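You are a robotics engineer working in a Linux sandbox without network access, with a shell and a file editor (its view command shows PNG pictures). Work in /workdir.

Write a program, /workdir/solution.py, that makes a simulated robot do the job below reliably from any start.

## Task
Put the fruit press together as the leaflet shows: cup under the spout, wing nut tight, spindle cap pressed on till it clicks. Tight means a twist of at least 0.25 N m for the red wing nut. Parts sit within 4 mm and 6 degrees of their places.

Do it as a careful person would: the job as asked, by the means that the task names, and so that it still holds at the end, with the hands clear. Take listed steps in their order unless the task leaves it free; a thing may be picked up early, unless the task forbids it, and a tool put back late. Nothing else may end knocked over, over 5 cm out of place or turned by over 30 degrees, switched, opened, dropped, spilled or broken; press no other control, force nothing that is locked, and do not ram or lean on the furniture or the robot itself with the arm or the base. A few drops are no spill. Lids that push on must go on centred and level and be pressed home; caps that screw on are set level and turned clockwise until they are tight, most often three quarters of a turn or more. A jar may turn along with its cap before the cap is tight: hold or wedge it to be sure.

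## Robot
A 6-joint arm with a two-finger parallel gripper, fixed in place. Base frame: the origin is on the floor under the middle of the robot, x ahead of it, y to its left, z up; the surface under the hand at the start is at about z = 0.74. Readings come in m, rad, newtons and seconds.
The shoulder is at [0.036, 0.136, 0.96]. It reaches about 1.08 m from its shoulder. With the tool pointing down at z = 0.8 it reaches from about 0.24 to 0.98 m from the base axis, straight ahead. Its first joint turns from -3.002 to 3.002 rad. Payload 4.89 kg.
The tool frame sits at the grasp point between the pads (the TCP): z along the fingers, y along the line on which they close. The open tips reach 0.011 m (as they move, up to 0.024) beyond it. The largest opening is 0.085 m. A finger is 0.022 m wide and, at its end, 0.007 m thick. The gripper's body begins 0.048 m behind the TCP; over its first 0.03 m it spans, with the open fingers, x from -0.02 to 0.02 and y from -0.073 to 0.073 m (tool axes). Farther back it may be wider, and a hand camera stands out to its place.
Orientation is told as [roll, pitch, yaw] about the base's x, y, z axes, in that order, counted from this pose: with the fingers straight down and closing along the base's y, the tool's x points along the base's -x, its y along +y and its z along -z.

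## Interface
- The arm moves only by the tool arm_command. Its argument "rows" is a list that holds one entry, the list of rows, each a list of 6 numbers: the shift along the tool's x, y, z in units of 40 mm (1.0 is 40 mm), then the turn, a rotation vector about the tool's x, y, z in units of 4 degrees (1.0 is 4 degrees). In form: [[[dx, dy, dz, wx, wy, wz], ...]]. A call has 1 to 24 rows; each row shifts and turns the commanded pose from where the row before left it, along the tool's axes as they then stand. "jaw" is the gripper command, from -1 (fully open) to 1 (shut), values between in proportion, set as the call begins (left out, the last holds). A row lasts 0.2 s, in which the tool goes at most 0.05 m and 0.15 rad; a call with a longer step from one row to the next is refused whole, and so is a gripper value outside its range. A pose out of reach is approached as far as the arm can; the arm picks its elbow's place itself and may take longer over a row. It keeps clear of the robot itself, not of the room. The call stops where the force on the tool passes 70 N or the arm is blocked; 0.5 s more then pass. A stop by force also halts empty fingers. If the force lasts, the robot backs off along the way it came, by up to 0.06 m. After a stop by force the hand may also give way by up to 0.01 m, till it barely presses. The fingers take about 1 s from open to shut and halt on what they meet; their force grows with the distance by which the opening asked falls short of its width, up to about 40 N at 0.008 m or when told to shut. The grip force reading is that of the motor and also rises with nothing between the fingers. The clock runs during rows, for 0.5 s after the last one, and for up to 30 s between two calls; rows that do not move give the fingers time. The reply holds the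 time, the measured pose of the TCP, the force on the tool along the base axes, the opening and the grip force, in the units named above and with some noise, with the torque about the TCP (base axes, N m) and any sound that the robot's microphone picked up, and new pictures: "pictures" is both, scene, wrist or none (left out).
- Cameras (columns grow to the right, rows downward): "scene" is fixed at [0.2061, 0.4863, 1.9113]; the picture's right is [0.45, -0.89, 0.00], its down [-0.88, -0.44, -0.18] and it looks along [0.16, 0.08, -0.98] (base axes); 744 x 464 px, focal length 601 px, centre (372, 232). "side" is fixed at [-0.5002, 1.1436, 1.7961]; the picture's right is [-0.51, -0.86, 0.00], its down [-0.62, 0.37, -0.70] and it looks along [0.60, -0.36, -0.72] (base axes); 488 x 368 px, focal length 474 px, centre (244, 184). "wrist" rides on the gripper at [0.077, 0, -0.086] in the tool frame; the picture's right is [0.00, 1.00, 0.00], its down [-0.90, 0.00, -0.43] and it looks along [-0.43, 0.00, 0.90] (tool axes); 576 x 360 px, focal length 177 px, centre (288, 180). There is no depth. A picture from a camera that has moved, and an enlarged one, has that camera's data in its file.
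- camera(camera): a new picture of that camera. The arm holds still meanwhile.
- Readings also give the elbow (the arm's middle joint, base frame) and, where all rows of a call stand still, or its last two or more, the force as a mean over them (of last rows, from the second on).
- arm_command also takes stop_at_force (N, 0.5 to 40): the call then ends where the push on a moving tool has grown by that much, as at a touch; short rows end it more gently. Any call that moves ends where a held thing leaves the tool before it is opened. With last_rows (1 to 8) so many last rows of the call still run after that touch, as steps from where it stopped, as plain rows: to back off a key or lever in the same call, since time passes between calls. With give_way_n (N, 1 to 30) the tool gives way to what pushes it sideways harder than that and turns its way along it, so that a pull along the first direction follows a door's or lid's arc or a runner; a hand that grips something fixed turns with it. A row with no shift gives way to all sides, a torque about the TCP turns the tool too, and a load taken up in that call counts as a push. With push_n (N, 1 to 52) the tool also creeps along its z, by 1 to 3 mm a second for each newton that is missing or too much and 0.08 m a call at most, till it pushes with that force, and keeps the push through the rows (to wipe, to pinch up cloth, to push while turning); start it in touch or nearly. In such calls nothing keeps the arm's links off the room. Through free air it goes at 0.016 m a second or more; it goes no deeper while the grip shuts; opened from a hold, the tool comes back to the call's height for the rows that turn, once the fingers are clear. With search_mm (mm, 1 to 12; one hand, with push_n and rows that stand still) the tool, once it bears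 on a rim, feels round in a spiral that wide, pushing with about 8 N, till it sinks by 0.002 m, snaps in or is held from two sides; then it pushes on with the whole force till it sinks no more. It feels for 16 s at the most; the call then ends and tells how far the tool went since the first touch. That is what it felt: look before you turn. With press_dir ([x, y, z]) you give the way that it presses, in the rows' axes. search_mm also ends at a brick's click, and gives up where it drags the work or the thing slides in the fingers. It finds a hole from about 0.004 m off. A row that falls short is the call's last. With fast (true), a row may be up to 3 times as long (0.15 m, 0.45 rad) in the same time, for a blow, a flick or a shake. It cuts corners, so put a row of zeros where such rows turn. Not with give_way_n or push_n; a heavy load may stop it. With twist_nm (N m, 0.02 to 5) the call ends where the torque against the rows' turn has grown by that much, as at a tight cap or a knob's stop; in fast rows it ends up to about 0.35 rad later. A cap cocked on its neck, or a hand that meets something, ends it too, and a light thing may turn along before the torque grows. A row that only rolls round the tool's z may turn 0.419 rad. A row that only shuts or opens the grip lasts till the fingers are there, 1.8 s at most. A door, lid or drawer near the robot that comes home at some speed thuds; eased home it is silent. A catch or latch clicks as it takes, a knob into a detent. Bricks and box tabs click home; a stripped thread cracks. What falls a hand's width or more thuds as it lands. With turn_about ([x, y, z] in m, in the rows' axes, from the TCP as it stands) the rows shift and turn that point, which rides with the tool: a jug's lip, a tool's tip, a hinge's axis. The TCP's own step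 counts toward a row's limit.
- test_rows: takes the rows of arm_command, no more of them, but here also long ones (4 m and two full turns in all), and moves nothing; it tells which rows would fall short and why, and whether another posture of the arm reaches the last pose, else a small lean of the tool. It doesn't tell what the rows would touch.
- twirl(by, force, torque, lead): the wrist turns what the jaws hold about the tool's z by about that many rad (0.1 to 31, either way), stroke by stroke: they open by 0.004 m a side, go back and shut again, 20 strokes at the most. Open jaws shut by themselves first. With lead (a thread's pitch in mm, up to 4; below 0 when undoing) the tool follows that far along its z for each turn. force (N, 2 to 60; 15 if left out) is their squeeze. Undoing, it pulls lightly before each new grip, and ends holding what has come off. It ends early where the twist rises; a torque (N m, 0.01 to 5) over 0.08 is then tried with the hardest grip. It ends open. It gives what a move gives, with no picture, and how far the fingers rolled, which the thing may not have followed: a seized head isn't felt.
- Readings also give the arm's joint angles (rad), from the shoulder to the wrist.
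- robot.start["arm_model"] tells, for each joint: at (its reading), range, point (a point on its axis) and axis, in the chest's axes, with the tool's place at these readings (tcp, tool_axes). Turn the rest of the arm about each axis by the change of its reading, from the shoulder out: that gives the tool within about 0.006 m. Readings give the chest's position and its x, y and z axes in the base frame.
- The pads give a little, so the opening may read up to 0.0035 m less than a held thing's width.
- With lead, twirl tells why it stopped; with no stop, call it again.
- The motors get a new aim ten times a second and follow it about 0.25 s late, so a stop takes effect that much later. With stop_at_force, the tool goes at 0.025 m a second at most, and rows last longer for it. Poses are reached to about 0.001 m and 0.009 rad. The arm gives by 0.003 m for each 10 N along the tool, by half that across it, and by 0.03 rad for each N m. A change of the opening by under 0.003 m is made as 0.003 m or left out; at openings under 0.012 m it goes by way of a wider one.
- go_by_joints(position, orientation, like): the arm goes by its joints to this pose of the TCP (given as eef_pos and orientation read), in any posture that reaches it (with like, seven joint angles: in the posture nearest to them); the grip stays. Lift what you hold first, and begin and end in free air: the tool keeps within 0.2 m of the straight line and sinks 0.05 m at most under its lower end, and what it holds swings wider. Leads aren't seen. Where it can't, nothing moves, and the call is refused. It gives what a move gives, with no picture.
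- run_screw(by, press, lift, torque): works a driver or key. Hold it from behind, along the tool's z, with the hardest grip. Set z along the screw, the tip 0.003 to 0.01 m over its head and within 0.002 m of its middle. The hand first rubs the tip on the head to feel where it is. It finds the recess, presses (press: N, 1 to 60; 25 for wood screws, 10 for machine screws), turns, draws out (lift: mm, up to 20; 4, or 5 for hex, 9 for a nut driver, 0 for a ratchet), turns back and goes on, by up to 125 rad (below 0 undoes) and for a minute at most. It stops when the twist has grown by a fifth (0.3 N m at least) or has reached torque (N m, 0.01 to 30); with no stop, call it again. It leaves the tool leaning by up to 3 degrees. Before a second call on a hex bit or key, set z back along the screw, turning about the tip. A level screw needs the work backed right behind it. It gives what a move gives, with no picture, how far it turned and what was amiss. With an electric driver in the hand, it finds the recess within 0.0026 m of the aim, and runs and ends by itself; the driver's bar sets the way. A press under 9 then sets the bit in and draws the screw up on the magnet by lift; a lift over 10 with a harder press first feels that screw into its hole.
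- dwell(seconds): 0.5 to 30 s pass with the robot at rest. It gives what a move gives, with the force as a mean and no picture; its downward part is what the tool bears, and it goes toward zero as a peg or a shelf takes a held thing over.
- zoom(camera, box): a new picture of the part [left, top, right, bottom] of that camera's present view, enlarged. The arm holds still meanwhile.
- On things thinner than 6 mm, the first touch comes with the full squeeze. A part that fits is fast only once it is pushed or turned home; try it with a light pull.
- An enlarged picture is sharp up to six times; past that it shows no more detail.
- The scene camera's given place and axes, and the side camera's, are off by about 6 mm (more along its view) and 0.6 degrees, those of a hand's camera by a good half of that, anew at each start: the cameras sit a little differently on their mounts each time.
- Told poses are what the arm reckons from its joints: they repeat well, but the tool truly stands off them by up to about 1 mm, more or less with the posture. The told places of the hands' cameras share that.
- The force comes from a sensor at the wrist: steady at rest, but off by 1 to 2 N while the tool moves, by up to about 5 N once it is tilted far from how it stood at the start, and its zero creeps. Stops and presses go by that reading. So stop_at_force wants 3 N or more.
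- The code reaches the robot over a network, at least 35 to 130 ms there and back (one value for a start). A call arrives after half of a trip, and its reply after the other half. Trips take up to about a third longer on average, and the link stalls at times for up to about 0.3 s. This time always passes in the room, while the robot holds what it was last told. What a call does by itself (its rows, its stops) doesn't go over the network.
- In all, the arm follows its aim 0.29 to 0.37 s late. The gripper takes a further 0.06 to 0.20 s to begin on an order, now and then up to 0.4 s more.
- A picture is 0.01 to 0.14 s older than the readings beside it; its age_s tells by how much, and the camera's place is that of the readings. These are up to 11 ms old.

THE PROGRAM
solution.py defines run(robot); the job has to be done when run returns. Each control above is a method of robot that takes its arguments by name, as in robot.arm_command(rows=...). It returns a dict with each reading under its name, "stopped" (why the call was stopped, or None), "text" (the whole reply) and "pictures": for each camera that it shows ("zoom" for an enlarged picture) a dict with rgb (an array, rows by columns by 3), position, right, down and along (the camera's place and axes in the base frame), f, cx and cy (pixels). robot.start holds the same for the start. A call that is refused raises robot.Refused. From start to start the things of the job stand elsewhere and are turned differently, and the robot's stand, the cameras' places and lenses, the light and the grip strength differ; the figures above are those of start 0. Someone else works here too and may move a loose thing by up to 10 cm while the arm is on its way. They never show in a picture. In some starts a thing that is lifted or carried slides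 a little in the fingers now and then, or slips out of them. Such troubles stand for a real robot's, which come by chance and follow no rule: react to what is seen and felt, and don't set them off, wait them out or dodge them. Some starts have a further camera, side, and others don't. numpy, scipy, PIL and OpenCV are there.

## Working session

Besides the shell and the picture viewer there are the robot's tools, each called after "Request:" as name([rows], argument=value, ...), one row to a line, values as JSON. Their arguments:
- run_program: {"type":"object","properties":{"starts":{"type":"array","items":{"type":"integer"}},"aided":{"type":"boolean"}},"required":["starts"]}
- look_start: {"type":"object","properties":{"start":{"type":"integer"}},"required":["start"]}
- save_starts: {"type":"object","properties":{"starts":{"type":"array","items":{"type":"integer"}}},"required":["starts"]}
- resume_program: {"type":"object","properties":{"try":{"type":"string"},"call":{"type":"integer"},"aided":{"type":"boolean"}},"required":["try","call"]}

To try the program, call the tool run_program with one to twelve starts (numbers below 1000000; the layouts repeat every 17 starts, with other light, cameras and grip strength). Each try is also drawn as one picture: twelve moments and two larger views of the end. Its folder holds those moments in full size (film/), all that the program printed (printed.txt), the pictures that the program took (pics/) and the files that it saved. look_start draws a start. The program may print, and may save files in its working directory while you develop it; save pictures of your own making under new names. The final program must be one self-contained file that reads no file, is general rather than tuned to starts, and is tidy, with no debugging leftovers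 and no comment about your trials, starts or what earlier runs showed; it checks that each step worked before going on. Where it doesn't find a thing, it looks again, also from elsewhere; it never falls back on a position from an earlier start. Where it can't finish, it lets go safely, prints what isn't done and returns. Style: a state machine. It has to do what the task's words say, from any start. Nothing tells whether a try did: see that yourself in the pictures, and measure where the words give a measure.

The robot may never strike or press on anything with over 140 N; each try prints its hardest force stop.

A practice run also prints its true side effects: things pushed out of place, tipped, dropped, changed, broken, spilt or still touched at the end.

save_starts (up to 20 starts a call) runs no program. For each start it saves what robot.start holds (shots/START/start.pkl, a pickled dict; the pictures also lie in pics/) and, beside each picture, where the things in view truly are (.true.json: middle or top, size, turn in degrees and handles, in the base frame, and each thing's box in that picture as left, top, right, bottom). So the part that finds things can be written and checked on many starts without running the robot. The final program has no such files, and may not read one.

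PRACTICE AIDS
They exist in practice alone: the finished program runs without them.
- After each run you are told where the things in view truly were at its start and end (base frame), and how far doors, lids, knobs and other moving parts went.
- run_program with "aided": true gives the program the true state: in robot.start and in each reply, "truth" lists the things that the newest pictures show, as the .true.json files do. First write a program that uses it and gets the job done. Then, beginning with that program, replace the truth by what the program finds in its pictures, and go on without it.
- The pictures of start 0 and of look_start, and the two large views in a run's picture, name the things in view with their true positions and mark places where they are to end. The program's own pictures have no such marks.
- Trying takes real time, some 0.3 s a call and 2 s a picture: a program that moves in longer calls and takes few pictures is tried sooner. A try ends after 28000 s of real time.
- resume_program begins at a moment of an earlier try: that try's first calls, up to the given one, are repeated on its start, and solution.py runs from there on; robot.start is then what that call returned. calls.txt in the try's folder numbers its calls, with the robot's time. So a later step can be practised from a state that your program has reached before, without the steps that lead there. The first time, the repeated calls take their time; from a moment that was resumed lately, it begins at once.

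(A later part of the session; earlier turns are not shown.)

```bash
cd /workdir && cat src/70_job.py | head -420
```

```text
# ---------------------------------------------------------------- the job

GENTLY, FIRMLY = dict(stop_at_force=5), dict(stop_at_force=8)
YIELDING = dict(FIRMLY, give_way_n=1.5)


class Step(NamedTuple):
    """A step of the leaflet or, without a name, a move that prepares one."""
    name: str
    kind: Kind
    base: Kind                  # the part that this one is set on; None for the table
    place: np.ndarray           # its place on that one
    hover: float                # how high above that place it waits to be lined up
    short: float = 15           # how far short of it it may come to rest
    nudge: tuple = (0.9, 0)     # by how much it is shifted and turned where it catches
    aim: np.ndarray = 0 * X     # how far beside its place it is aimed
    slant: np.ndarray = 0 * X   # the slant of its way down
    feel: dict = GENTLY         # how the hand feels its way down
    pinch: Pinch = None         # a pinch that alone fits its place, but is too slight for a long way
    halt: np.ndarray = None     # where, from its place, it is then set down first to be taken by that pinch


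STEPS = [Step('cup', CUP, STAND, flat(124, 0, 16), 93, 4, (1.5, 0), aim=1.2 * X),
         Step('pan', PAN, STAND, flat(0, 0, 80), 142, 10, (0.9, 0.018), feel=YIELDING),
         Step('cage', CAGE, PAN, flat(0, 0, 4), 34, 5, (1.2, 0)),
         *[Step(f'stave {i + 1}', STAVE, CAGE, flat(0, 0, 0, i * np.pi / 5) @ flat(STAVE_CIRCLE, 0, 0, np.pi / 2),
                76, 7, (2, 0)) for i in range(10)],
         *[Step(f'board {i + 1}', BOARD, PAN, flat(0, 0, 4, i * np.pi), 96, -1.5, (0.9, 0.02), (0.9, 0, 4), -0.035 * X,
                pinch=BOARD_TOOTH, halt=flat(24, 0, 88)) for i in range(2)],
         *[Step(f'block {i + 1}', BLOCK, PAN, flat(0, y, 40), 100, 3.5, (1.2, 0.025)) for i, y in enumerate((20, -20))],
         Step('plate', PLATE, STAND, flat(0, 0, 158), 63, 6),
         Step('wing nut', NUT, STAND, flat(0, 0, 182.5), 39, 13.5, feel=YIELDING),
         Step('cap', CAP, STAND, flat(0, 0, 202.5), 20, 4.5, feel=FIRMLY)]

ROUND_SPINDLE = PAN, BOARD, BLOCK, PLATE, NUT, CAP
FREE_WAYS = {CUP: X + Y, BLOCK: X}      # the axes along which its seat leaves a part free to slide
INVENTORY = {STAND: 1, RACK: 1, LEAFLET: 1, PAN: 1, CAGE: 1, CUP: 1, PLATE: 1, NUT: 1, BOARD: 2, BLOCK: 2, CAP: 1,
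             STAVE: 10}
OVER_ALL = TABLE + SPINDLE_TOP + 18
OVER_LOOSE = TABLE + 105
EASY_REACH = 815.0
LEG = 38.0
LOSS_LAG = 70.0
IN_HOOP = 52.0
SLOT_PLAY = 0.5
STROKE_END = 2.7
TIGHT = 0.45


class GiveUp(Exception):
    """The job can't be finished."""


def reach_of(point):
    return np.linalg.norm((point - SHOULDER)[:2])


def threaded(part):
    """Whether the part is the nut, and on the spindle."""
    return part.kind is NUT and part.carrier is not None


def play_of(part):
    return THREADED if threaded(part) else SEATED if part.carrier else ON_TABLE


def nudges(step):
    """Small shifts and turns of a part that catches, the smallest first."""
    shift, turn = step.nudge
    ways = [(shift, 0, 0), (0, shift, 0), (0, -shift, 0), (-shift, 0, 0)] + ([(0, 0, turn), (0, 0, -turn)] if turn else [])
    return [flat(size * x, size * y, 0, size * yaw) for size in (1, 2) for x, y, yaw in ways]


def next_leg(step, part):
    """The step or, if it has a halt that the part hasn't come to yet, the move to there."""
    return step if step.halt is None or part.carrier else Step('', step.kind, step.base, step.place @ step.halt, 20, 6)


class Job:
    """A state machine: each state is a method that returns the next state, or None at the end."""

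    def __init__(self, robot):
        self.robot, self.arm, self.world = robot, Arm(robot), World()
        self.cameras = Cameras(robot, self.arm)
        self.mishaps = Interrupted, robot.Refused, ValueError, IndexError, cv2.error
        self.fitted, self.tries, self.calibrated = {}, Counter(), False
        self.step = self.part = self.hold = self.goal = self.load = self.lost_at = None
        scene = camera_pose(robot.start['pictures']['scene'])
        aim = scene[:3, 3] + scene[:3, 2] * (TABLE - scene[2, 3]) / scene[2, 2]
        self.bearing = np.arctan2(aim[1], aim[0])

    def run(self):
        state = self.survey
        while state:
            try:
                state = state()
            except self.mishaps:
                state = self.recover
            except GiveUp as reason:
                print(f'Giving up: {reason}.')
                state = self.abandon

    def count(self, what, most):
        self.tries[what] += 1
        if self.tries[what] > most:
            raise GiveUp(f'{what} too often')

    def seat(self, step=None):
        step = step or self.step
        return self.world.first(step.base).place @ step.place if step.base else step.place

    def goals(self, step):
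        """The places, all alike, at which a step aims its part."""
        turns = step.kind.turns or 12
        return [self.seat(step) @ pose(step.aim, 2 * np.pi * i / turns * Z) for i in range(turns)]

    def home(self):
        """The place at which the part is to end."""
        return self.seat() @ pose(turn=yaw_of(self.goal) * Z)

    def at_home(self):
        """Whether the part is seen at its place."""
        offset = inverse(self.home()) @ self.part.place
        if threaded(self.part):
            return np.linalg.norm(offset[:3, 3]) < 4 and tilt_of(offset) < 0.07
        if np.linalg.norm(offset[:3, 3] * FREE_WAYS.get(self.part.kind, 0)) > 2.1 + 0.3 * self.tries['slid the part']:
            return False
        return np.linalg.norm(offset[:3, 3]) < 5.5 and np.linalg.norm(turn_of(offset)) < 0.09

    def target(self, above, aside=np.eye(4)):
        """The tool pose that puts the held part so high above its goal."""
        place = self.seat() @ self.goal @ aside @ pose(above * self.step.slant)
        return shifted(place @ inverse(self.load.place), above * Z)

    def height(self):
        """How high the held part is above its goal."""
        return self.arm.measured[2, 3] - self.target(0)[2, 3]

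    def over(self, place, height=0.0):
        """The pose from which the hand looks at the part at that place: clear above it, and at least so high."""
        tool = place @ self.hold.tool
        lowest = hand_at(tool, self.hold.pinch.width).corners[:, 2].min()
        lift = max(self.part.at(place).corners[:, 2].max() + 25, height) - lowest
        return drawn_in(tool @ pose(lift / tool[2, 2] * Z))

    def over_spindle(self, tool):
        """The pose, moved to where the hand is clear of all things and its camera looks down the spindle."""
        tool = sighting_pose(tool, carry(self.world.first(STAND).place, SPINDLE_TOP * Z))
        return lifted_clear(tool, self.arm.opening, self.world.things, self.load)

    def look(self, things, margin, camera='wrist'):
        view = self.cameras.look(camera, about(things, margin))
        view.screens += [self.load.at(self.arm.tool @ self.load.place)] if self.load else []
        return view

    def lower(self, floor, aside):
        """Lowers the part till it bears on something, in legs, between which a picture sets the hand's drift right."""
        while True:
            level = self.height() - LEG
            last = level < floor + 24
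            if not self.arm.move(self.target(floor if last else level, aside), speed=9, **self.step.feel) or last:
                return self.height()
            self.cameras.look('wrist')

    def work_down(self, floor, enough):
        """Lowers the part and, where it catches before it is low enough, nudges it one way after the other.

        Tells the heights at which it has stopped since it last got on."""
        arm, aside, untried = self.arm, np.eye(4), nudges(self.step)
        self.count('lowered the part', 16)
        heights = [self.lower(floor, aside)]
        for _ in range(24):
            if heights[-1] <= enough or not untried:
                break
            trial = aside @ untried.pop(0)
            arm.follow([shifted(arm.tool, 5 * Z), self.target(heights[-1] + 5, trial)], speed=15)
            heights.append(self.lower(floor, trial))
            if heights[-1] < min(heights[:-1]) - 4:
                aside, untried, heights = trial, nudges(self.step), heights[-1:]
        return heights

    def draw(self, stave, hold, way):
        """Takes a fitted stave by its top, draws it that way and on by its play in the slot, and lets go of it."""
        arm, world, pinch = self.arm, self.world, hold.pinch
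        arm.open_to(pinch.opening)
        arm.travel(shifted(stave.place @ hold.tool, 43 * Z), world.things)
        world.locate(stave.carrier, self.look([stave.carrier], 0), 0, play=SEATED)
        tool = stave.place @ hold.tool
        arm.move(shifted(tool, 24 * Z), speed=50)
        if arm.move(tool, **GENTLY) and arm.pinch(pinch.width, STAVE.squeeze):
            arm.move(shifted(tool, way + SLOT_PLAY * unit(way)), speed=10, stop_at_force=12)
            world.put(stave.carrier, shifted(stave.carrier.place, way / 2))
        arm.open_to(pinch.opening)
        arm.rise(43, speed=50)

    def let_go(self, place):
        """Opens the fingers as far as there is room, notes the part at that place and rises clear of it."""
        arm, world, part, pinch = self.arm, self.world, self.part, self.hold.pinch
        openings = np.linspace(pinch.opening, pinch.width + LET_GO, 4)
        arm.open_to(next((opening for opening in openings if room(arm.tool, opening, world.things) > 3), openings[-1]))
        part.place, part.carrier, self.load = place, self.step.base and world.first(self.step.base), None
        world.things.append(part)
        if part.astray:
            arm.move(drawn_in(arm.tool @ pose(-45 * Z)), speed=40)
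        arm.rise(max(self.over(place)[2, 3] - arm.tool[2, 3], 0), speed=50)

    def park(self, side):
        """Takes the arm out of the fixed cameras' way."""
        spot = SHOULDER + 500 * heading(self.bearing + 0.9 * side)
        self.arm.travel(vantage(spot, TABLE + 330, 0, self.world.things), self.world.things, self.load)

    def sights(self):
        """One set of views of the table after the other, each view with its area, and the kinds to seek in them."""
        cameras, things = self.cameras, self.world.things
        centres = [760 * heading(self.bearing + side) + TABLE * Z for side in (-0.42, 0, 0.42)]
        parts = [kind for kind in INVENTORY if kind is not LEAFLET]
        for side, camera in itertools.product((-1, 1), ('scene', 'side')):
            if camera in cameras.whole:
                self.park(side)
                whole = cameras.look(camera)
                yield [(whole, (centres[1], 650))], [STAND, RACK]
                yield [(whole, (1070 * heading(self.bearing), 330))], [LEAFLET]
                yield [(cameras.look(camera, [centre + 370 * heading(a) for a in range(6)]), (centre, 340))
                       for centre in centres], parts
        for roll, centre in itertools.product((0, 2.5), centres):
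            self.arm.travel(vantage(centre, TABLE + 400, roll, things), things)
            yield [(cameras.look('wrist'), (centre, 340))], parts

    def seek(self, thing):
        """Looks from other places for a thing that wasn't where it was thought to be. Tells if it is found."""
        world = self.world
        for roll in -1.5, 1.5:
            self.arm.travel(vantage(thing.middle, TABLE + 400, roll, world.things), world.things, self.load)
            if world.find(thing, self.look([thing], 200), 1.5 * MOVED):
                return True
        self.park(-1)
        return world.find(thing, self.look([thing], 200, 'scene'), 1.5 * MOVED)

    def plan(self, step, part, others):
        """The hold and the goal with which the part gets from where it is to the step's place, if there are any."""
        pinches = [step.pinch] if step.pinch else part.pinches
        if threaded(part):
            turn = flat(0, 0, 0, yaw_of(inverse(self.seat(step)) @ part.place))
            return best_hold(part, pinches, [self.seat(step) @ turn], 25, others, [0])
        return best_hold(part, pinches, self.goals(step), step.hover, others)

    def adopt(self, step, part):
        """Takes up a step with that part, if some hold suits both ends of the part's way."""
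        plan = self.plan(step, part, self.world.without(part))
        if plan:
            self.step, self.part, (self.hold, goal) = step, part, plan
            self.goal = inverse(self.seat()) @ goal
        return bool(plan)

    def asides(self, part, rest, avoid=()):
        """Moves that set a part aside so that it rests thus, the nearest first. A stave stands only in the rack."""
        world = self.world
        if part.kind is STAVE and tilt_of(rest) < 0.1:
            return (Step('', STAVE, RACK, slot, 32, 7, (2, 0)) for slot in world.free_slots())
        spots = [SHOULDER + r * heading(self.bearing + a) for r in range(520, 840, 40) for a in np.arange(-0.9, 0.9, 0.06)]
        spots.sort(key=lambda spot: np.linalg.norm((spot - part.middle)[:2]))
        eighths = [0, 1, -1, 2, -2, 3, -3, 4] if part.kind.turns or part.tipped else [0]
        yaws = yaw_of(part.place) + np.pi / 4 * np.array(eighths)
        return (Step('', part.kind, None, place, 20)
                for margin in (35, 12) for place in world.clearings(part, rest, spots, yaws, margin, avoid))

    def adopt_detour(self, part, step=None, avoid=()):
        """Takes up setting a part upright at a handy place, one from which it can be fitted if a step is named."""
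        others = self.world.without(part)
        avoid = [*avoid, Thing(BUILT_UP, self.world.first(STAND).place)]
        moves = self.asides(part, part.kind.rightings[part.lie], avoid)
        for move in itertools.islice(moves, 120 if takeable(part, others) else 0):
            there = part.at(self.seat(move))
            if tilt_of(there.place) > 0.1:
                there = part.at(flat(*there.middle[:2], 0, yaw_of(there.place)) @ part.kind.rests[0])
            if (self.plan(move, part, others) and takeable(there, others + avoid, [0])
                    and (not step or self.plan(next_leg(step, there), there, others))):
                return self.adopt(move, part)
        return False

    def adopt_turning(self, part):
        """Takes up laying a part that has tipped over where, and the way round in which, the hand can right it."""
        others, rest, righting = self.world.without(part), part.kind.rests[part.lie], part.kind.rightings[part.lie]
        for move in itertools.islice(self.asides(part, rest), 400 if part.tipped and takeable(part, others) else 0):
            there = part.at(move.place)
            if (takeable(there, others, LEANS[-1:]) and self.plan(move, part, others)
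                    and any(self.plan(then, there, others) for then in itertools.islice(self.asides(there, righting), 16))):
                return self.adopt(move, part)
        return False

    def adopt_stand_shift(self, way=None):
        """Takes up dragging the stand that way, else within easy reach, or first setting aside what lies in its path."""
        world, stand = self.world, self.world.first(STAND)
        way = SHOULDER - stand.place[:3, 3] if way is None else way
        distance = max(44, reach_of(stand.place[:3, 3]) - EASY_REACH + 12)
        moves = [distance * heading(np.arctan2(way[1], way[0]) + a) for a in (0, 0.3, -0.3, 0.6, -0.6)]
        spots = [stand.middle + move for move in moves]
        for place in world.clearings(stand, STAND.rests[0], spots, [yaw_of(stand.place)], 10):
            if self.adopt(Step('', STAND, None, place, 25), stand):
                return True
        for there in (stand.at(shifted(stand.place, move)) for move in moves):
            blockers = [thing for thing in world.without(stand) if thing.apart(there, 11) <= 10]
            if all(t.kind.pinches for t in blockers) and any(self.adopt_detour(t, avoid=[there]) for t in blockers):
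                return True
        return False

    def adopt_forethought(self):
        """Takes up moving a part that the hand could no longer take with the press built up beside it."""
        world, stand = self.world, self.world.first(STAND)
        lasting = [thing for thing in world.things if not thing.kind.pinches] + [stand, Thing(BUILT_UP, stand.place)]
        late = [part for kind in ROUND_SPINDLE[1:] + (CAGE,) for part in world.all_of(kind)]
        return any(self.adopt_detour(part) or self.adopt_clearance(part) for part in late if not takeable(part, lasting))

    def adopt_clearance(self, part):
        """Takes up moving a loose thing that keeps the hand from a part."""
        def adopt_move(thing):
            if thing.kind is STAND:
                return self.adopt_stand_shift(thing.middle - part.middle)
            return self.adopt_detour(thing, avoid=[part.at(part.place)])

        world = self.world
        loose = [thing for thing in world.without(part)
                 if thing.kind.pinches and not (thing.carrier or world.riders(thing))]
        near = sorted((thing for thing in loose if thing.apart(part, 90) < 90), key=lambda thing: thing.apart(part, 90))
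        return not takeable(part, world.without(part)) and any(
            takeable(part, world.without(part, thing)) and adopt_move(thing) for thing in near)

    # The states.

    def survey(self):
        """Finds the things that aren't known."""
        def missing():
            return [kind for kind, count in INVENTORY.items() if len(world.all_of(kind)) < count]

        world, known = self.world, list(self.world.things)
        self.count('searched the table', 3)
        for sights, kinds in self.sights():
            for kind in kinds:
                if kind in missing() and (kind is not STAVE or world.all_of(RACK)):
                    world.spot(kind, kind.rests if self.calibrated else kind.rests[:1], sights, INVENTORY[kind])
            if not missing():
                break
        if not world.all_of(STAND):
            raise GiveUp('the stand is nowhere to be seen')
        if not self.calibrated:
            return self.calibrate
        self.part = next((thing for thing in world.without(*known) if thing.kind.rests[1:] and not thing.carrier), None)
        return self.inspect if self.part else self.choose

    def calibrate(self):
        """Looks at the stand from four sides to learn how the wrist camera truly sits on the hand."""
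        world, cameras, stand = self.world, self.cameras, self.world.first(STAND)
        surveyed, views = stand.place, []
        self.arm.open_to(FULL_OPENING)
        for roll, height in itertools.cycle(((-2.3, 360), (-0.8, 270), (0.8, 360), (2.3, 270))):
            self.count('looked at the stand', 14)
            self.arm.travel(vantage(stand.middle, TABLE + height, roll, world.things), world.things)
            before, view = stand.place, self.look([stand], 50)
            world.locate(stand, view, 15, MOVED)
            views = views + [view] if gap(before, stand.place)[0] < 20 else [view]
            if len(views) == 4:
                break
        fit([stand], views, world.things, ON_TABLE, (8, 6, 4))
        for _ in range(3):
            move = fit([stand], views, world.things, ON_TABLE, (6, 5, 4, 3, 2, 1.5, 1, 0.8), CAMERA_PLAY)
            cameras.corrections['wrist'] = cameras.corrections['wrist'] @ move
        if min(likeness(view, stand, world.things) for view in views) < LIKELY:
            cameras.corrections['wrist'] = np.eye(4)
            return self.calibrate
        offset = (stand.place - surveyed)[:3, 3]
        if np.linalg.norm(offset) < 25:
            cameras.corrections['scene'] = pose(offset @ camera_pose(cameras.whole['scene'])[:3, :3])
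            for thing in world.without(stand):
                thing.place = shifted(thing.place, offset)
        self.calibrated = True
        return self.choose

    def choose(self):
        """Takes up the leaflet's next step, or first what it takes to make that step possible."""
        world, stand = self.world, self.world.first(STAND)
        pending = [step for step in STEPS if step.name not in self.fitted]
        if not pending:
            return self.finish
        if any(self.adopt_detour(thing) or self.adopt_turning(thing) for thing in world.things if thing.astray):
            return self.approach
        if not self.fitted and self.tries['went for the part'] < 8:
            far = reach_of(stand.place[:3, 3]) > EASY_REACH
            if far and self.adopt_stand_shift() or self.adopt_forethought():
                return self.approach

        step = max((step for step in pending if step.kind is pending[0].kind), key=lambda s: reach_of(self.seat(s)[:3, 3]))
        free = [thing for thing in world.all_of(step.kind) if thing not in self.fitted.values()]
        free.sort(key=lambda thing: (thing is not self.part, reach_of(thing.middle)))
        if not free:
            return self.survey
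        if (any(self.adopt(next_leg(step, part), part) for part in free)
                or any(self.adopt_detour(part, step) for part in free)
                or any(self.adopt_clearance(part) for part in free)
                or not self.fitted and self.adopt_stand_shift()):
            return self.approach
        if free[0].carrier or self.tries['looked for the part'] > 2:
            raise GiveUp(f'the {step.kind.name} lies where the hand can\'t take it')
        self.part = free[0]
        return self.inspect

    def approach(self):
        """From above all things, makes sure of the part and of what stands round it."""
        world, part = self.world, self.part
        self.count('went for the part', 14)
        self.arm.open_to(self.hold.pinch.opening)
        self.arm.travel(self.over(part.place, OVER_ALL), world.things)
        expected, base = part.place, part.bottom
        if base.kind is STAND and part.carrier:
            return self.aim
        view = self.look([base], 130)
        if not world.confirm(base, view):
            if not self.seek(base):
                world.refute(base)
            return self.choose if world.all_of(STAND) else self.survey
        world.watch(view, base)
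```

```bash
cd /workdir && cat src/70_job.py | sed -n 421,730p
```

```text
        distance, angle = gap(expected, part.place)
        cramped = awkwardness(part.place @ self.hold.tool, self.hold.pinch.opening, 25, world.without(part)) == np.inf
        return self.choose if distance > 25 or angle > 0.15 or cramped else self.aim

    def aim(self):
        """Feels its way down to close above the part, and measures its place."""
        arm, part, expected = self.arm, self.part, self.part.place
        part.snags.append(expected @ self.hold.tool)
        arm.move(self.over(expected, OVER_LOOSE))
        if not arm.move(self.over(expected), stop_at_force=6):
            arm.move(self.over(expected, OVER_ALL), speed=80)
            return self.retrieve
        if not self.world.locate(part, self.look([part], 25), 4, play=play_of(part)):
            return self.retrieve if part.carrier or len(part.snags) > 1 else self.approach
        return self.grasp if gap(expected, part.place)[1] < 0.15 else self.choose

    def grasp(self):
        arm, part, pinch = self.arm, self.part, self.hold.pinch
        self.count('gripped the part', 40)
        tool, over = part.place @ self.hold.tool, self.over(part.place)
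        way = [between(tool, over, left / gap(over, tool)[0]) for left in (22, 6, 4.5, 3, 1.5, 0)]
        arm.move(way[0], speed=80)
        arm.follow(way[1:], stop_at_force=4)
        if gap(arm.tool, tool)[0] > 3.5 or not arm.pinch(pinch.width, part.kind.squeeze):
            arm.open_to(pinch.opening)
            arm.move(over, speed=80)
            return self.approach if part.carrier or part.kind is STAND else self.inspect
        part.snags.clear()
        self.world.take(part)
        self.load = part.at(inverse(arm.tool) @ part.place)
        if threaded(part):
            return self.screw
        over_seat = part.carrier and np.linalg.norm((arm.tool - self.target(0))[:2, 3]) < 40
        if part.kind is STAND or over_seat and part.kind in FREE_WAYS and self.height() < 3:
            return self.drag
        if over_seat:
            arm.rise(max(self.step.hover - self.height(), 10), speed=40)
            return self.align
        arm.rise(25, speed=40)
        return self.carry

    def drag(self):
        """Takes some of a part's weight and slides it home: the heavy stand, or a part that is on its seat."""
        self.count('slid the part', 6)
        eased = shifted(self.arm.tool, (6 if self.part.kind is STAND else 0.7) * Z)
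        slide = (self.home() - self.arm.tool @ self.load.place)[:3, 3] * (X + Y)
        self.arm.follow([eased, shifted(eased, slide)], speed=25, stop_at_force=35 if self.part.kind is STAND else 12)
        return self.release

    def carry(self):
        """Takes the part to above its goal, and makes sure of what stands there before it goes lower."""
        arm, world, step, expected = self.arm, self.world, self.step, self.seat()
        self.count('carried the part', 12)
        base = step.base and world.first(step.base).bottom
        above = self.target(max(step.hover, OVER_ALL - expected[2, 3] - 10))
        if base and step.kind in ROUND_SPINDLE:
            above = self.over_spindle(above)
        arm.travel(above, world.things, self.load)
        if not base:
            clearing = self.part.at(expected)
            world.watch(self.look([clearing], 130), clearing)
        elif not (step.kind in ROUND_SPINDLE and world.centre(self.look([base], 0))):
            if not (world.confirm(base, self.look([base], 110)) or self.seek(base)):
                raise GiveUp(f'the {base.kind.name} is nowhere to be seen')
            if gap(expected, self.seat())[0] > 1:
                return self.carry
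        if gap(arm.tool, self.target(step.hover))[0] > 4:
            arm.travel(self.target(step.hover), world.things, self.load)
        return self.align

    def align(self):
        """Sees the part in the hand and its seat in one picture, and lines the two up, averaging over later pictures."""
        arm, world, step = self.arm, self.world, self.step
        for trust in 1, 1, 0.5, 0.4, 0.3:
            view = self.look([self.load.at(arm.tool @ self.load.place), self.part.at(self.seat())], 40)
            view.screens.pop()
            mark, held = in_hand(view, self.part.at(arm.tool @ inverse(self.hold.tool)), arm.tool, arm.opening)
            if mark > LIKELY:
                self.load.place = between(self.load.place, inverse(arm.tool) @ held.place, trust)
            view.screens.append(held)
            if step.base and step.kind not in ROUND_SPINDLE:
                world.locate(world.first(step.base), view, 0, play=SEATED)
            distance, angle = gap(arm.tool, self.target(step.hover))
            arm.move(self.target(step.hover), speed=50, spin=0.3)
            if not step.base or distance < 4 and angle < 0.05:
                break
        return self.shove if step.kind is BOARD and step.name else self.insert

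    def shove(self):
        """The cage may stand off centre. So a board stops within the upper hoop and shoves it till there is room."""
        if self.work_down(IN_HOOP, IN_HOOP + 4)[-1] > IN_HOOP + 4:
            return self.withdraw
        self.cameras.look('wrist')
        for angle in 1.26, -1.26, 0:
            self.arm.move(self.target(IN_HOOP, pose(1.5 * heading(angle) - IN_HOOP * self.step.slant)), speed=5, **GENTLY)
        self.arm.move(self.target(IN_HOOP), speed=9)
        return self.insert

    def insert(self):
        """Lowers the part to its seat. If it stops at one height try after try, it has slid in the fingers and is there."""
        step = self.step
        self.arm.sounds = ''
        heights = self.work_down(-12, step.short)
        bottomed = np.ptp(heights) < 2 and heights[-1] < step.short + 6 and self.tries['withdrew the part'] > 1
        if heights[-1] > step.short and not bottomed:
            return self.withdraw
        return {'cup': self.drag, 'wing nut': self.regrip}.get(step.name, self.release)

    def withdraw(self):
        """Takes a part that won't go in back up the way it came."""
        self.count('withdrew the part', 8)
        self.arm.follow([shifted(self.arm.tool, 5 * Z), self.target(self.height() + 5)], speed=15)
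        self.arm.move(self.target(self.step.hover + 20), speed=40)
        return self.carry

    def screw(self):
        """Turns the nut clockwise as far as the wrist goes, following it down. If it jams on its way, undoes it."""
        arm, roll = self.arm, posture(self.arm.tool).roll
        self.count('turned the nut', 30)
        free = arm.twist(STROKE_END - roll, 0.8, push_n=5, twist_nm=0.15)
        if not free and self.height() > 3:
            arm.twist(max(-2, -STROKE_END - posture(arm.tool).roll), 0.8)
        elif not free and posture(arm.tool).roll < STROKE_END - 1:
            return self.tighten
        return self.regrip

    def regrip(self):
        """Lets go of the nut on the spindle and turns the wrist back above its wings."""
        self.let_go(self.arm.tool @ self.load.place)
        if not self.adopt(self.step, self.part):
            return self.choose
        self.arm.travel(self.over(self.part.place), self.world.things)
        return self.aim

    def tighten(self):
        """Turns on slowly till the twist is firm. The pads may slip round the hub till they bear on the wings."""
        arm = self.arm
        for _ in range(2):
            arm.twist(0.58, 0.125, twist_nm=max(TIGHT - arm.torque[2], 0.05))
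            if arm.strained:
                self.let_go(arm.tool @ self.load.place)
                return self.check
        return self.regrip

    def press(self):
        """With the shut fingertips, presses on the cap harder and harder till it clicks."""
        arm, cap = self.arm, self.part
        self.count('pressed the cap', 3)
        height = np.ptp(cap.corners[:, 2]) + fingertip(0)
        top = frame(cap.place[:3, 3] + height * Z, unit(arm.tool[:3, 1] * (1, 1, 0)), -Z)
        arm.move(shifted(top, 25 * Z), speed=80)
        if not self.world.locate(cap, self.look([cap], 25), 3, play=SEATED):
            return self.retrieve
        arm.open_to(0)
        arm.move(shifted(top, -5 * Z), speed=12, stop_at_force=3.5)
        arm.push_till_click((15, 25, 35, 45, 52))
        arm.rise(20, speed=40)
        arm.open_to(self.hold.pinch.opening)
        return self.check if arm.clicked else self.press

    def release(self):
        """Lets go of the part at its place. The nut isn't done before it is tight, nor the cap before it has clicked."""
        self.let_go(self.home())
        if self.step.name == 'wing nut':
            return self.retrieve
        return self.press if self.step.name == 'cap' and not self.arm.clicked else self.check

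    def check(self):
        """Sees if the part sits at its place."""
        world, step, part = self.world, self.step, self.part
        if not step.name:
            stands = tilt_of(part.place) < 0.1 and world.locate(part, self.look([part], 60), 8, 40)
            return self.choose if stands else self.retrieve
        height = 0 if part.kind is STAVE else 14
        mark, seen = let_down(self.look([part], 25), part, world.without(part), play_of(part), height)
        part.place = seen.place
        if mark > 0.8 * LIKELY and self.at_home():
            return self.tick_off
        return self.grasp if part.kind in FREE_WAYS and mark > LIKELY else self.retrieve

    def tick_off(self):
        """Notes the step as done. Where a part's seat leaves it little play, that tells its place better than a picture."""
        if self.part.kind not in (CAGE, NUT):
            self.part.place = self.home()
        self.fitted[self.step.name] = self.part
        self.tries.clear()
        caged = self.step.base is CAGE and len(self.world.riders(self.part.carrier)) == INVENTORY[STAVE]
        return self.square if caged else self.choose

    def square(self):
        """The staves nudge the loose cage as they go in. So the one that is farthest off is drawn home, cage and all."""
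        world, stand, cage = self.world, self.world.first(STAND), self.world.first(CAGE)
        self.tries['squared the cage'] += 1
        self.arm.travel(self.over_spindle(vantage(stand.middle, TABLE + 270, 0, world.things)), world.things)
        if not world.centre(self.look([stand], 0)) or self.tries['squared the cage'] > 4:
            return self.choose
        seats = self.goals(next(step for step in STEPS if step.kind is CAGE))
        homeward = min(seats, key=lambda seat: gap(seat, cage.place)[1]) @ inverse(cage.place)
        ways = {stave: (carry(homeward, stave.middle) - stave.middle) * (X + Y) for stave in world.riders(cage)}
        stave = max(ways, key=lambda stave: np.linalg.norm(ways[stave]))
        plan = best_hold(stave, stave.pinches[:1], [stave.place], 45, world.without(stave))
        if not plan or np.linalg.norm(ways[stave]) < 1.8:
            return self.choose
        self.draw(stave, plan[0], ways[stave])
        return self.square

    def retrieve(self):
        """Looks for a part that has gone astray where it last sat and, if it was over its seat, at and above that."""
        arm, world, part, step, home = self.arm, self.world, self.part, self.step, self.home()
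        fell = part.at(part.place if self.lost_at is None else self.lost_at)
        over_seat = bool(step.name) and np.linalg.norm((fell.place - home)[:2, 3]) < 40
        others = world.without(part)
        world.things[:] = others + [part]
        self.count('lost the part', 12)
        for roll in (0, 2, -2) if over_seat or part.carrier else ():
            arm.travel(vantage(fell.middle, max(OVER_ALL, fell.middle[2] + 140), roll, world.things), world.things)
            view = self.look([part, fell], 130)
            last = let_down(view, part, others, play_of(part), 3)
            caught = let_down(view, part.at(home), others, play_of(part), step.hover) if over_seat else last
            mark, seen = likeliest([last, caught])
            if mark > 1.3 * LIKELY:
                part.place, self.lost_at = seen.place, None
                if seen is not last.thing:
                    part.carrier = world.first(step.base)
                if not (over_seat and part.carrier) or part.kind is NUT or np.linalg.norm((part.place - home)[:2, 3]) > 15:
                    return self.choose
                if self.at_home() and part.kind not in FREE_WAYS:
                    return self.press if part.kind is CAP and not arm.clicked else self.tick_off
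                pinch = carry(inverse(home) @ part.place, self.hold.pinch.tip) - self.hold.pinch.tip
                part.place = shifted(home, pinch[2] * Z)
                arm.open_to(self.hold.pinch.opening)
                arm.travel(self.over(part.place), others)
                return self.check if part.kind in FREE_WAYS and pinch[2] < 3 else self.grasp
        return self.inspect

    def inspect(self):
        """Looks from several sides, first from afar, at a part that fell or couldn't be taken, to learn how it lies."""
        world, part = self.world, self.part
        self.count('looked for the part', 12)
        spot = part.middle
        if self.lost_at is not None:
            way = (part.at(self.lost_at).middle - spot) * (X + Y)
            spot = spot + way * max(0.5, 1 - LOSS_LAG / np.linalg.norm(way + Z))
        others, self.lost_at = world.without(part), None
        for radius, height, rolls in (200, 280, (0, 2.2, -2.2)), (part.shape.radius + 30, 150, (-2.2, -0.4, 1.5)):
            spot, views = np.r_[spot[:2], TABLE], []
            for roll in rolls:
                self.arm.travel(vantage(spot, TABLE + height, roll, others), others)
                views.append(self.cameras.look('wrist', [spot + radius * heading(a) for a in range(6)]))
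            mark, seen = fallen(views, part, others, (spot, radius))
            if mark < LIKELY:
                break
            spot = seen.middle
        if mark < 1.3 * LIKELY:
            world.refute(part)
            return self.survey
        part.place, part.carrier, world.things = seen.place, None, others + [part]
        for view in views:
            world.watch(view, part)
        return self.choose

    def recover(self):
        """After a knock or the loss of a part, gets clear and takes stock."""
        arm = self.arm
        self.count('was interrupted', 8)
        if self.load and self.part.kind is STAND:
            return self.release
        if self.load and not arm.holding:
            if np.linalg.norm((arm.tool - self.target(0))[:2, 3]) < 8:
                return self.release
            self.lost_at, self.load = arm.tool @ self.load.place, None
        if self.load and threaded(self.part):
            return self.regrip
        arm.rise(max(TABLE + 300 - arm.tool[2, 3], 0), speed=80)
        if self.lost_at is not None:
            return self.retrieve
        return self.carry if self.load else self.choose if self.calibrated else self.survey

    def abandon(self):
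        """Sets down what is in the hand where it came from, unless it stands firm already, and lets go."""
        arm = self.arm
        if self.load and arm.holding:
            with contextlib.suppress(*self.mishaps):
                if not (threaded(self.part) or self.part.kind is STAND):
                    origin = self.part.place @ inverse(self.load.place)
                    arm.rise(max(TABLE + 300 - arm.tool[2, 3], 0), speed=60)
                    arm.travel(shifted(origin, 30 * Z), self.world.things, self.load)
                    arm.move(shifted(origin, -10 * Z), speed=9, stop_at_force=5)
                self.let_go(arm.tool @ self.load.place)
        return self.finish

    def finish(self):
        """Takes the hand clear of the press and tells what isn't done."""
        with contextlib.suppress(*self.mishaps):
            self.park(-1)
        undone = [step.name for step in STEPS if step.name not in self.fitted]
        print(f'Not fitted: {", ".join(undone)}.' if undone else 'The press is put together.')


def run(robot):
    Job(robot).run()
```

```bash
cd /workdir && cat src/65_world.py src/60_arm.py src/50_planning.py
```

```text
# ---------------------------------------------------------------- what is known of the table

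MOVED = 125.0
SLACK = 6.0


class World:
    """The things that have been found, with their places."""

    def __init__(self):
        self.things, self.footprints, self.mirages = [], [], []

    def all_of(self, kind):
        return [thing for thing in self.things if thing.kind is kind]

    def first(self, kind):
        return self.all_of(kind)[0]

    def without(self, *things):
        return [thing for thing in self.things if thing not in things]

    def riders(self, base):
        return [rider for thing in self.things if thing.carrier is base for rider in [thing] + self.riders(thing)]

    def cages_on(self, base):
        return [rider for rider in self.riders(base) if rider.kind is CAGE]

    def put(self, base, place):
        """Notes a new place for a thing and for all that rides on it."""
        move = place @ inverse(base.place)
        for thing in [base] + self.riders(base):
            thing.place = move @ thing.place

    def take(self, thing):
        self.things = self.without(thing, *self.riders(thing))

    def refute(self, thing):
        """Strikes out a thing that isn't where it was thought to be."""
        self.take(thing)
        self.mirages.append(thing)

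    def spot(self, kind, rests, sights, count):
        """Adds the likeliest things of a kind that the views, each with its area, show, till there are so many."""
        def coincide(a, b):
            return np.linalg.norm(a.middle - b.middle) < 15

        slots = RACK_SLOTS if kind is RACK else []
        models = [joined(Thing(kind.shape, rest, kind), [Thing(STAVE.shape, rest @ slot) for slot in slots])
                  for rest in rests]
        found = [seen for model in models for view, area in sights for seen in detect(view, model, self.things, area)]
        found.sort(key=lambda seen: sum(m.kind is kind and coincide(m, seen.thing) for m in self.mirages) - seen.mark)
        for mark, thing in found:
            free = all(thing.apart(other, 1) > -3 and not coincide(thing, other) for other in self.things)
            if free and mark > LIKELY and len(self.all_of(kind)) < count:
                thing = Thing(kind.shape, thing.place, kind)
                self.things += [thing] + [Thing(STAVE.shape, thing.place @ slot, STAVE, thing) for slot in slots]
                self.footprints += list(thing.corners[:, :2])

    def sight(self, thing, view, span, radius=0, play=ON_TABLE):
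        """The likeliest sighting of a thing within a span of its place and, with a radius, farther off.

        Its own staves count as part of it. Other riders may sit a little off, so they only hide it."""
        riders = self.riders(thing)
        loose = [rider for rider in riders if rider.kind is not STAVE or rider.carrier is not thing]
        own, others = joined(thing, riders, loose), self.without(thing, *riders)
        near = [refined(view, own.at(own.place @ start), others, play, span) for start in play.starts]
        far = detect(view, joined(thing, riders), others, (own.middle, radius), 4) if radius else []
        far = [seen for seen in far if all(thing.at(seen.thing.place).apart(other, 1) > -3 for other in others)]
        if loose:
            far = [refined(view, own.at(seen.place), others, play, 3)
                   for _, seen in far if gap(seen.place, thing.place)[0] > 15]
        return likeliest(near + far)

    def locate(self, thing, view, span, radius=0, play=ON_TABLE):
        """Sets right the place of a thing and its riders, and tells if the view shows it."""
        mark, seen = self.sight(thing, view, span, radius, play)
        if mark > LIKELY:
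            self.put(thing, seen.place)
        return mark > LIKELY

    def find(self, thing, view, radius):
        """Finds a thing in a wide view, at its place or moved. The stand's place is known better than such a view tells."""
        mark, seen = self.sight(thing, view, 12)
        if mark < SURE:
            mark, seen = self.sight(thing, view, 12, radius)
        unmoved = thing.kind is STAND and np.linalg.norm(thing.at(seen.place).corners - thing.corners, axis=1).max() < SLACK
        if mark > LIKELY and not unmoved:
            self.put(thing, seen.place)
        return mark > LIKELY

    def confirm(self, thing, view):
        """Makes sure of a thing in passing. A cage hides the stand that bears it, and so has to vouch for it."""
        cages = self.cages_on(thing)
        return self.sight(cages[0], view, 3, play=SEATED).mark > LIKELY if cages else self.find(thing, view, MOVED)

    def centre(self, view):
        """Sets the stand right by the end of its spindle, if that is about where it should be, and the cage on it."""
        stand = self.first(STAND)
        end, riders = Thing(SPINDLE_END, stand.place), self.riders(stand)
        settle(end, view, riders, UPRIGHT, 3)
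        fit([end], [view], riders, UPRIGHT)
        if Outline(view, end, riders).support() < 0.5:
            return False
        self.put(stand, shifted(stand.place, end.middle - carry(stand.place, SPINDLE_END.middle)))
        for cage in self.cages_on(stand):
            self.locate(cage, view, 4, play=SEATED)
        return True

    def watch(self, view, centre):
        """Checks the things round another one, and finds those again that have been moved, also from out of view."""
        for thing in self.without(centre):
            if thing.carrier or thing.kind is LEAFLET or thing.apart(centre, 150) >= 150:
                continue
            if view.unhidden(thing.corners, self.without(thing, *self.riders(thing))).mean() > 0.6:
                self.confirm(thing, view)
            elif not self.cages_on(thing):
                mark, seen = self.sight(thing, view, 12, MOVED)
                if mark > 1.3 * LIKELY and gap(seen.place, thing.place)[0] > 15:
                    self.put(thing, seen.place)

    def clearings(self, thing, rest, spots, yaws, margin, avoid=()):
        """Places for a thing that rests so, with its middle over one of the spots, on the table and clear of all else."""
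        table = cv2.convexHull(np.float32(self.footprints))
        for spot, yaw in itertools.product(spots, yaws):
            there = thing.at(flat(*spot[:2], 0, yaw) @ rest)
            if (all(cv2.pointPolygonTest(table, corner[:2], True) > -5 for corner in there.corners[::5])
                    and all(there.apart(other, margin + 1) > margin for other in [*self.without(thing), *avoid])):
                yield there.place

    def free_slots(self):
        """The places in the rack where no stave stands."""
        return [slot for rack in self.all_of(RACK) for slot in RACK_SLOTS
                if all(gap(rack.place @ slot, stave.place)[0] > 15 for stave in self.all_of(STAVE))]
# ---------------------------------------------------------------- the robot

STILL = [0.0] * 6
ROW_SECONDS = 0.2
GIVE_PER_NEWTON = 0.55


class Interrupted(Exception):
    """A move didn't get to its end, or a held part was lost."""


class Arm:
    """Moves the tool by poses. `tool` is where it was last sent, set right by each picture of the wrist camera."""

    def __init__(self, robot):
        self.robot, self.pinched_to, self.sounds = robot, None, ''
        self.note(robot.start)
        self.tool = self.measured

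    def note(self, reply):
        self.reply = reply
        axes = Rotation.from_euler('xyz', reply['orientation']) * Rotation.from_rotvec(np.pi * Y)
        self.measured = pose(1000 * np.array(reply['eef_pos']), axes.as_rotvec())
        self.opening = 1000 * reply['grip_width']
        self.force, self.torque = np.array(reply['force']), np.array(reply['wrist_torque'])
        self.sounds += str(reply.get('heard', ''))

    @property
    def holding(self):
        return self.pinched_to is not None and self.opening > self.pinched_to + 1.8

    @property
    def clicked(self):
        return any(word in self.sounds for word in ('snap', 'click'))

    @property
    def strained(self):
        """Whether the last move ended because the twist had grown as much as was asked."""
        return 'torque' in (self.reply['stopped'] or '')

    def send(self, rows, **options):
        held = self.holding
        self.note(self.robot.arm_command(rows=[rows], **options))
        if held and not self.holding:
            self.tool = self.measured
            raise Interrupted('the part has left the fingers')

    def follow(self, way, speed=220, spin=1.6, **options):
        """Goes through the poses at a speed in mm/s and rad/s. A move that feels its way tells if it got there."""
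        steps = [self.tool]
        for target in way:
            start = steps[-1]
            distance, angle = gap(start, target)
            rolls = distance < 0.1 and start[:3, 2] @ target[:3, 2] > 0.999999
            turn = ROW_SECONDS * min(spin, 2.0 if rolls or options.get('fast') else 0.72)
            count = int(np.ceil(max(distance / (speed * ROW_SECONDS), angle / turn) - 1e-4))
            steps += [between(start, target, (i + 1) / count) for i in range(count)]
        for first in range(0, len(steps) - 1, 23):
            part = steps[first:first + 24]
            moves = [inverse(a) @ b for a, b in zip(part, part[1:])]
            self.send([[*map(float, T[:3, 3] / 40), *map(float, turn_of(T) / np.radians(4))] for T in moves] + [STILL],
                      **options)
            distance, angle = gap(self.measured, part[-1])
            if self.reply['stopped'] or distance > 8 or angle > 0.06:
                self.tool = self.measured
                if options.keys() & {'stop_at_force', 'twist_nm'}:
                    return False
                raise Interrupted(self.reply['stopped'] or 'the arm fell short')
            self.tool = part[-1]
        return True

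    def move(self, target, **options):
        return self.follow([target], **options)

    def rise(self, height, **options):
        """Straight up, and in toward the robot where the arm is too short for that."""
        count = int(height / 40) + 1
        self.follow([drawn_in(shifted(self.tool, height * (i + 1) / count * Z)) for i in range(count)], **options)

    def travel(self, target, things, load=None):
        """Up, across and down to the target, or as near to it as the arm reaches."""
        way = route(self.tool, target, self.opening, things, load)
        ups = np.arange(0, way[0][2, 3] - self.tool[2, 3], 40)
        downs = np.arange(0, way[0][2, 3] - target[2, 3], 40)[::-1]
        self.follow([drawn_in(shifted(self.tool, up * Z)) for up in ups[1:]] + way
                    + [drawn_in(shifted(target, up * Z)) for up in downs])

    def twist(self, angle, spin, **options):
        """Rolls the tool clockwise, and tells if it got that far."""
        count = min(int(abs(angle) / (spin * ROW_SECONDS)) + 1, 24)
        self.send([[0, 0, 0, 0, 0, float(angle / count / np.radians(4))]] * count, **options)
        self.tool = shifted(self.tool, (self.measured - self.tool)[2, 3] * Z)
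        self.tool = self.tool @ flat(0, 0, 0, yaw_of(inverse(self.tool) @ self.measured))
        return not self.reply['stopped']

    def push_till_click(self, forces):
        """Presses downward with one force after the other till something clicks, and eases off again."""
        for force in forces:
            self.send([STILL] * 6, push_n=force)
            if self.clicked:
                break
        self.send([[0, 0, -(GIVE_PER_NEWTON * force + 5) / 200, 0, 0, 0]] * 5 + [STILL])
        self.tool = self.measured

    def open_to(self, opening):
        self.pinched_to = None
        self.send([STILL], jaw=float(np.interp(opening, (0, 7.6, 20.8, 42.8, FULL_OPENING), (1, 0.8, 0.5, 0, -1))))

    def pinch(self, width, squeeze):
        """Shuts the fingers on a thing, and tells if it is as wide as it should be."""
        self.open_to(width - squeeze)
        self.pinched_to = max(width - squeeze, 0)
        return self.holding and abs(self.opening - width) < 4


class Cameras:
    def __init__(self, robot, arm):
        self.robot, self.arm = robot, arm
        self.whole = robot.start['pictures']
        self.corrections = {name: np.eye(4) for name in self.whole}
        self.greys = {name: grey_of(picture) for name, picture in self.whole.items()}

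    def look(self, name, points=None):
        """A new view from that camera, enlarged to frame the points if there are any."""
        if points is None:
            picture = self.robot.camera(camera=name)['pictures'][name]
        else:
            whole = View(self.whole[name], self.corrections[name], 0)
            if name == 'wrist':
                whole.place = self.arm.tool @ CAMERA_MOUNT @ self.corrections[name]
            pixels = whole.project(points).clip(0, whole.size)
            size = whole.size * np.clip((np.ptp(pixels, axis=0) / whole.size).max(), 0.3, 1)
            corner = np.clip((pixels.min(0) + pixels.max(0) - size) / 2, 0, whole.size - size)
            picture = self.robot.zoom(camera=name, box=[int(v) for v in (*corner, *(corner + size))])['pictures']['zoom']
        if name == 'wrist':
            self.arm.tool = camera_pose(picture) @ inverse(CAMERA_MOUNT)
        return View(picture, self.corrections[name], self.greys[name], [hand_at(self.arm.tool, self.arm.opening)])


def about(things, margin):
    """Points that frame the things with a margin."""
    corners = np.vstack([thing.corners[::max(1, len(thing.corners) // 100)] for thing in things])
    return np.vstack([corners + margin * heading(a) for a in np.arange(4) * np.pi / 2])
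# ---------------------------------------------------------------- planning

# How the hand holds a part: the tool's pose in the part's frame, the pinch, and how far the tool leans.
Hold = namedtuple('Hold', 'tool pinch pitch')
LET_GO = 3.5
LEANS = np.radians([0, 15, 30, 45])


def hand_at(tool, opening):
    return Thing(hand_shape(round(opening)), tool)


def room(tool, opening, things, load=None, within=25):
    """The least room that the hand, the arm and a held thing (placed in the tool's frame) have among the things."""
    joints = posture(tool).joints
    links = [np.linspace(a, b + 15 * unit(b - a), 14) for a, b in zip(joints, joints[1:])]
    limbs = (np.vstack(links[:2]), WRIST_RADIUS), (np.vstack(links[2:]), FOREARM_RADIUS)
    moving = [hand_at(tool, opening)] + ([load.at(tool @ load.place)] if load else [])
    least = min([axis[:, 2].min() - radius for axis, radius in limbs]
                + [part.corners[:, 2].min() for part in moving]) - TABLE
    for thing in things:
        least = min([least] + [thing.distance(axis, within + radius) - radius for axis, radius in limbs]
                    + [part.apart(thing, within) for part in moving])
    return least


def holds(thing, pinches, lean):
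    """The holds that lean so far on the thing."""
    for pinch, pitch, flip in itertools.product(pinches, {-lean, lean}, (1, -1)):
        down = carry(pose(turn=pitch * pinch.across), pinch.down)
        corner = max(10 * np.cos(pitch) + 8.5 * abs(np.sin(pitch)), 7.5 * np.cos(pitch) + 11 * abs(np.sin(pitch)))
        pad_middle = pinch.tip - corner * pinch.down
        tool = frame(pad_middle - (fingertip(pinch.width) - 10) * down, flip * pinch.across, down)
        if not thing.tipped or hand_at(thing.place @ tool, pinch.width + 2).apart(thing, 1) > -0.5:
            yield Hold(tool, pinch, pitch)


def awkwardness(tool, opening, lift, things, tightest=0.3):
    """What it costs to put the hand there and to lift it so high; infinite if it has less room than the tightest."""
    if not (reachable(tool) and reachable(shifted(tool, lift * Z))):
        return np.inf
    free, arm = np.inf, posture(tool)
    for up in np.arange(0, lift, 20):
        free = min(free, room(shifted(tool, up * Z), opening, things, within=15))
        if free < tightest:
            return np.inf
    return 6 / (max(free, 0) + 1) + max(0, arm.stretch - 760) / 40 + 0.2 * abs(arm.roll)


def takeable(thing, things, leans=LEANS):
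    return any(awkwardness(thing.place @ hold.tool, hold.pinch.opening, 25, things) < np.inf
               for lean in leans for hold in holds(thing, thing.pinches, lean))


def best_hold(thing, pinches, goals, hover, things, leans=LEANS):
    """The least awkward hold that serves both where the thing lies and at one of the goals, with that goal."""
    options = []
    for lean in leans:
        costs = {}
        for hold in holds(thing, pinches, lean):
            tool = thing.place @ hold.tool
            snags = sum(distance < 40 and angle < 0.5 for distance, angle in (gap(tool, snag) for snag in thing.snags))
            cost = 6 * abs(hold.pitch) + 2.5 * snags + awkwardness(tool, hold.pinch.opening, 25, things)
            for goal in goals if cost < np.inf else ():
                key = tuple(np.round(goal @ hold.tool, 2).ravel())
                if key not in costs:
                    costs[key] = awkwardness(goal @ hold.tool, hold.pinch.width + LET_GO, hover, things, -1.2)
                options.append((cost + costs[key], hold, goal))
        cost, hold, goal = min(options, key=lambda option: option[0], default=(np.inf, None, None))
        if cost < 6 * lean + 4.5:
            break
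    return (hold, goal) if cost < np.inf else None


def swing(start, end):
    """Poses along an arc round the shoulder that turn the wrist the way round in which its range allows."""
    first, last = posture(start), posture(end)
    sweep = wrap(last.swing - first.swing)
    twist = first.roll - last.roll
    unswung = turned(turned(end, -twist * Z, end[:3, 3]), -sweep * Z, SHOULDER)
    count = int(max(gap(start, end)[0] / 40, (abs(sweep + twist) + gap(start, unswung)[1]) / 0.14)) + 1
    way = [(between(start, unswung, i / count), i / count) for i in range(count + 1)]
    return [drawn_in(turned(turned(T, share * twist * Z, T[:3, 3]), share * sweep * Z, SHOULDER)) for T, share in way]


def route(start, end, opening, things, load=None):
    """The lowest level way from above one pose to above another that passes clear of the things."""
    lowest = max(start[2, 3], end[2, 3])
    for height in np.arange(lowest, TABLE + 460, 25):
        way = swing(*(shifted(T, (height - T[2, 3]) * Z) for T in (start, end)))
        margins = np.minimum(18, 6 + np.array([min(gap(T, way[0])[0], gap(T, way[-1])[0]) for T in way]) / 4)
        if all(room(T, opening, things, load, 20) > margin for T, margin in zip(way, margins)):
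            return way
    return swing(*(shifted(T, (max(lowest, TABLE + 460) - T[2, 3]) * Z) for T in (start, end)))


def lifted_clear(tool, opening, things, load=None):
    """The pose, drawn within reach and lifted till it is clear of the things."""
    while room(drawn_in(tool), opening, things, load) < 20 and tool[2, 3] < TABLE + 460:
        tool = shifted(tool, 20 * Z)
    return drawn_in(tool)


def vantage(point, height, roll, things):
    """A clear tool pose over a point, at least so high, with the wrist at about that roll."""
    level = frame((*point[:2], height), np.cross(Z, heading(np.arctan2(point[1], point[0]))), -Z)
    return lifted_clear(turned(level, (posture(level).roll - roll) * Z, level[:3, 3]), FULL_OPENING, things)


def sighting_pose(tool, point):
    """The pose, shifted sideways till the camera sees the point along the fingers, and so past what they hold."""
    away = point - carry(tool, CAMERA_MOUNT[:3, 3])
    return shifted(tool, away - tool[:3, 2] * away[2] / tool[2, 2])
```

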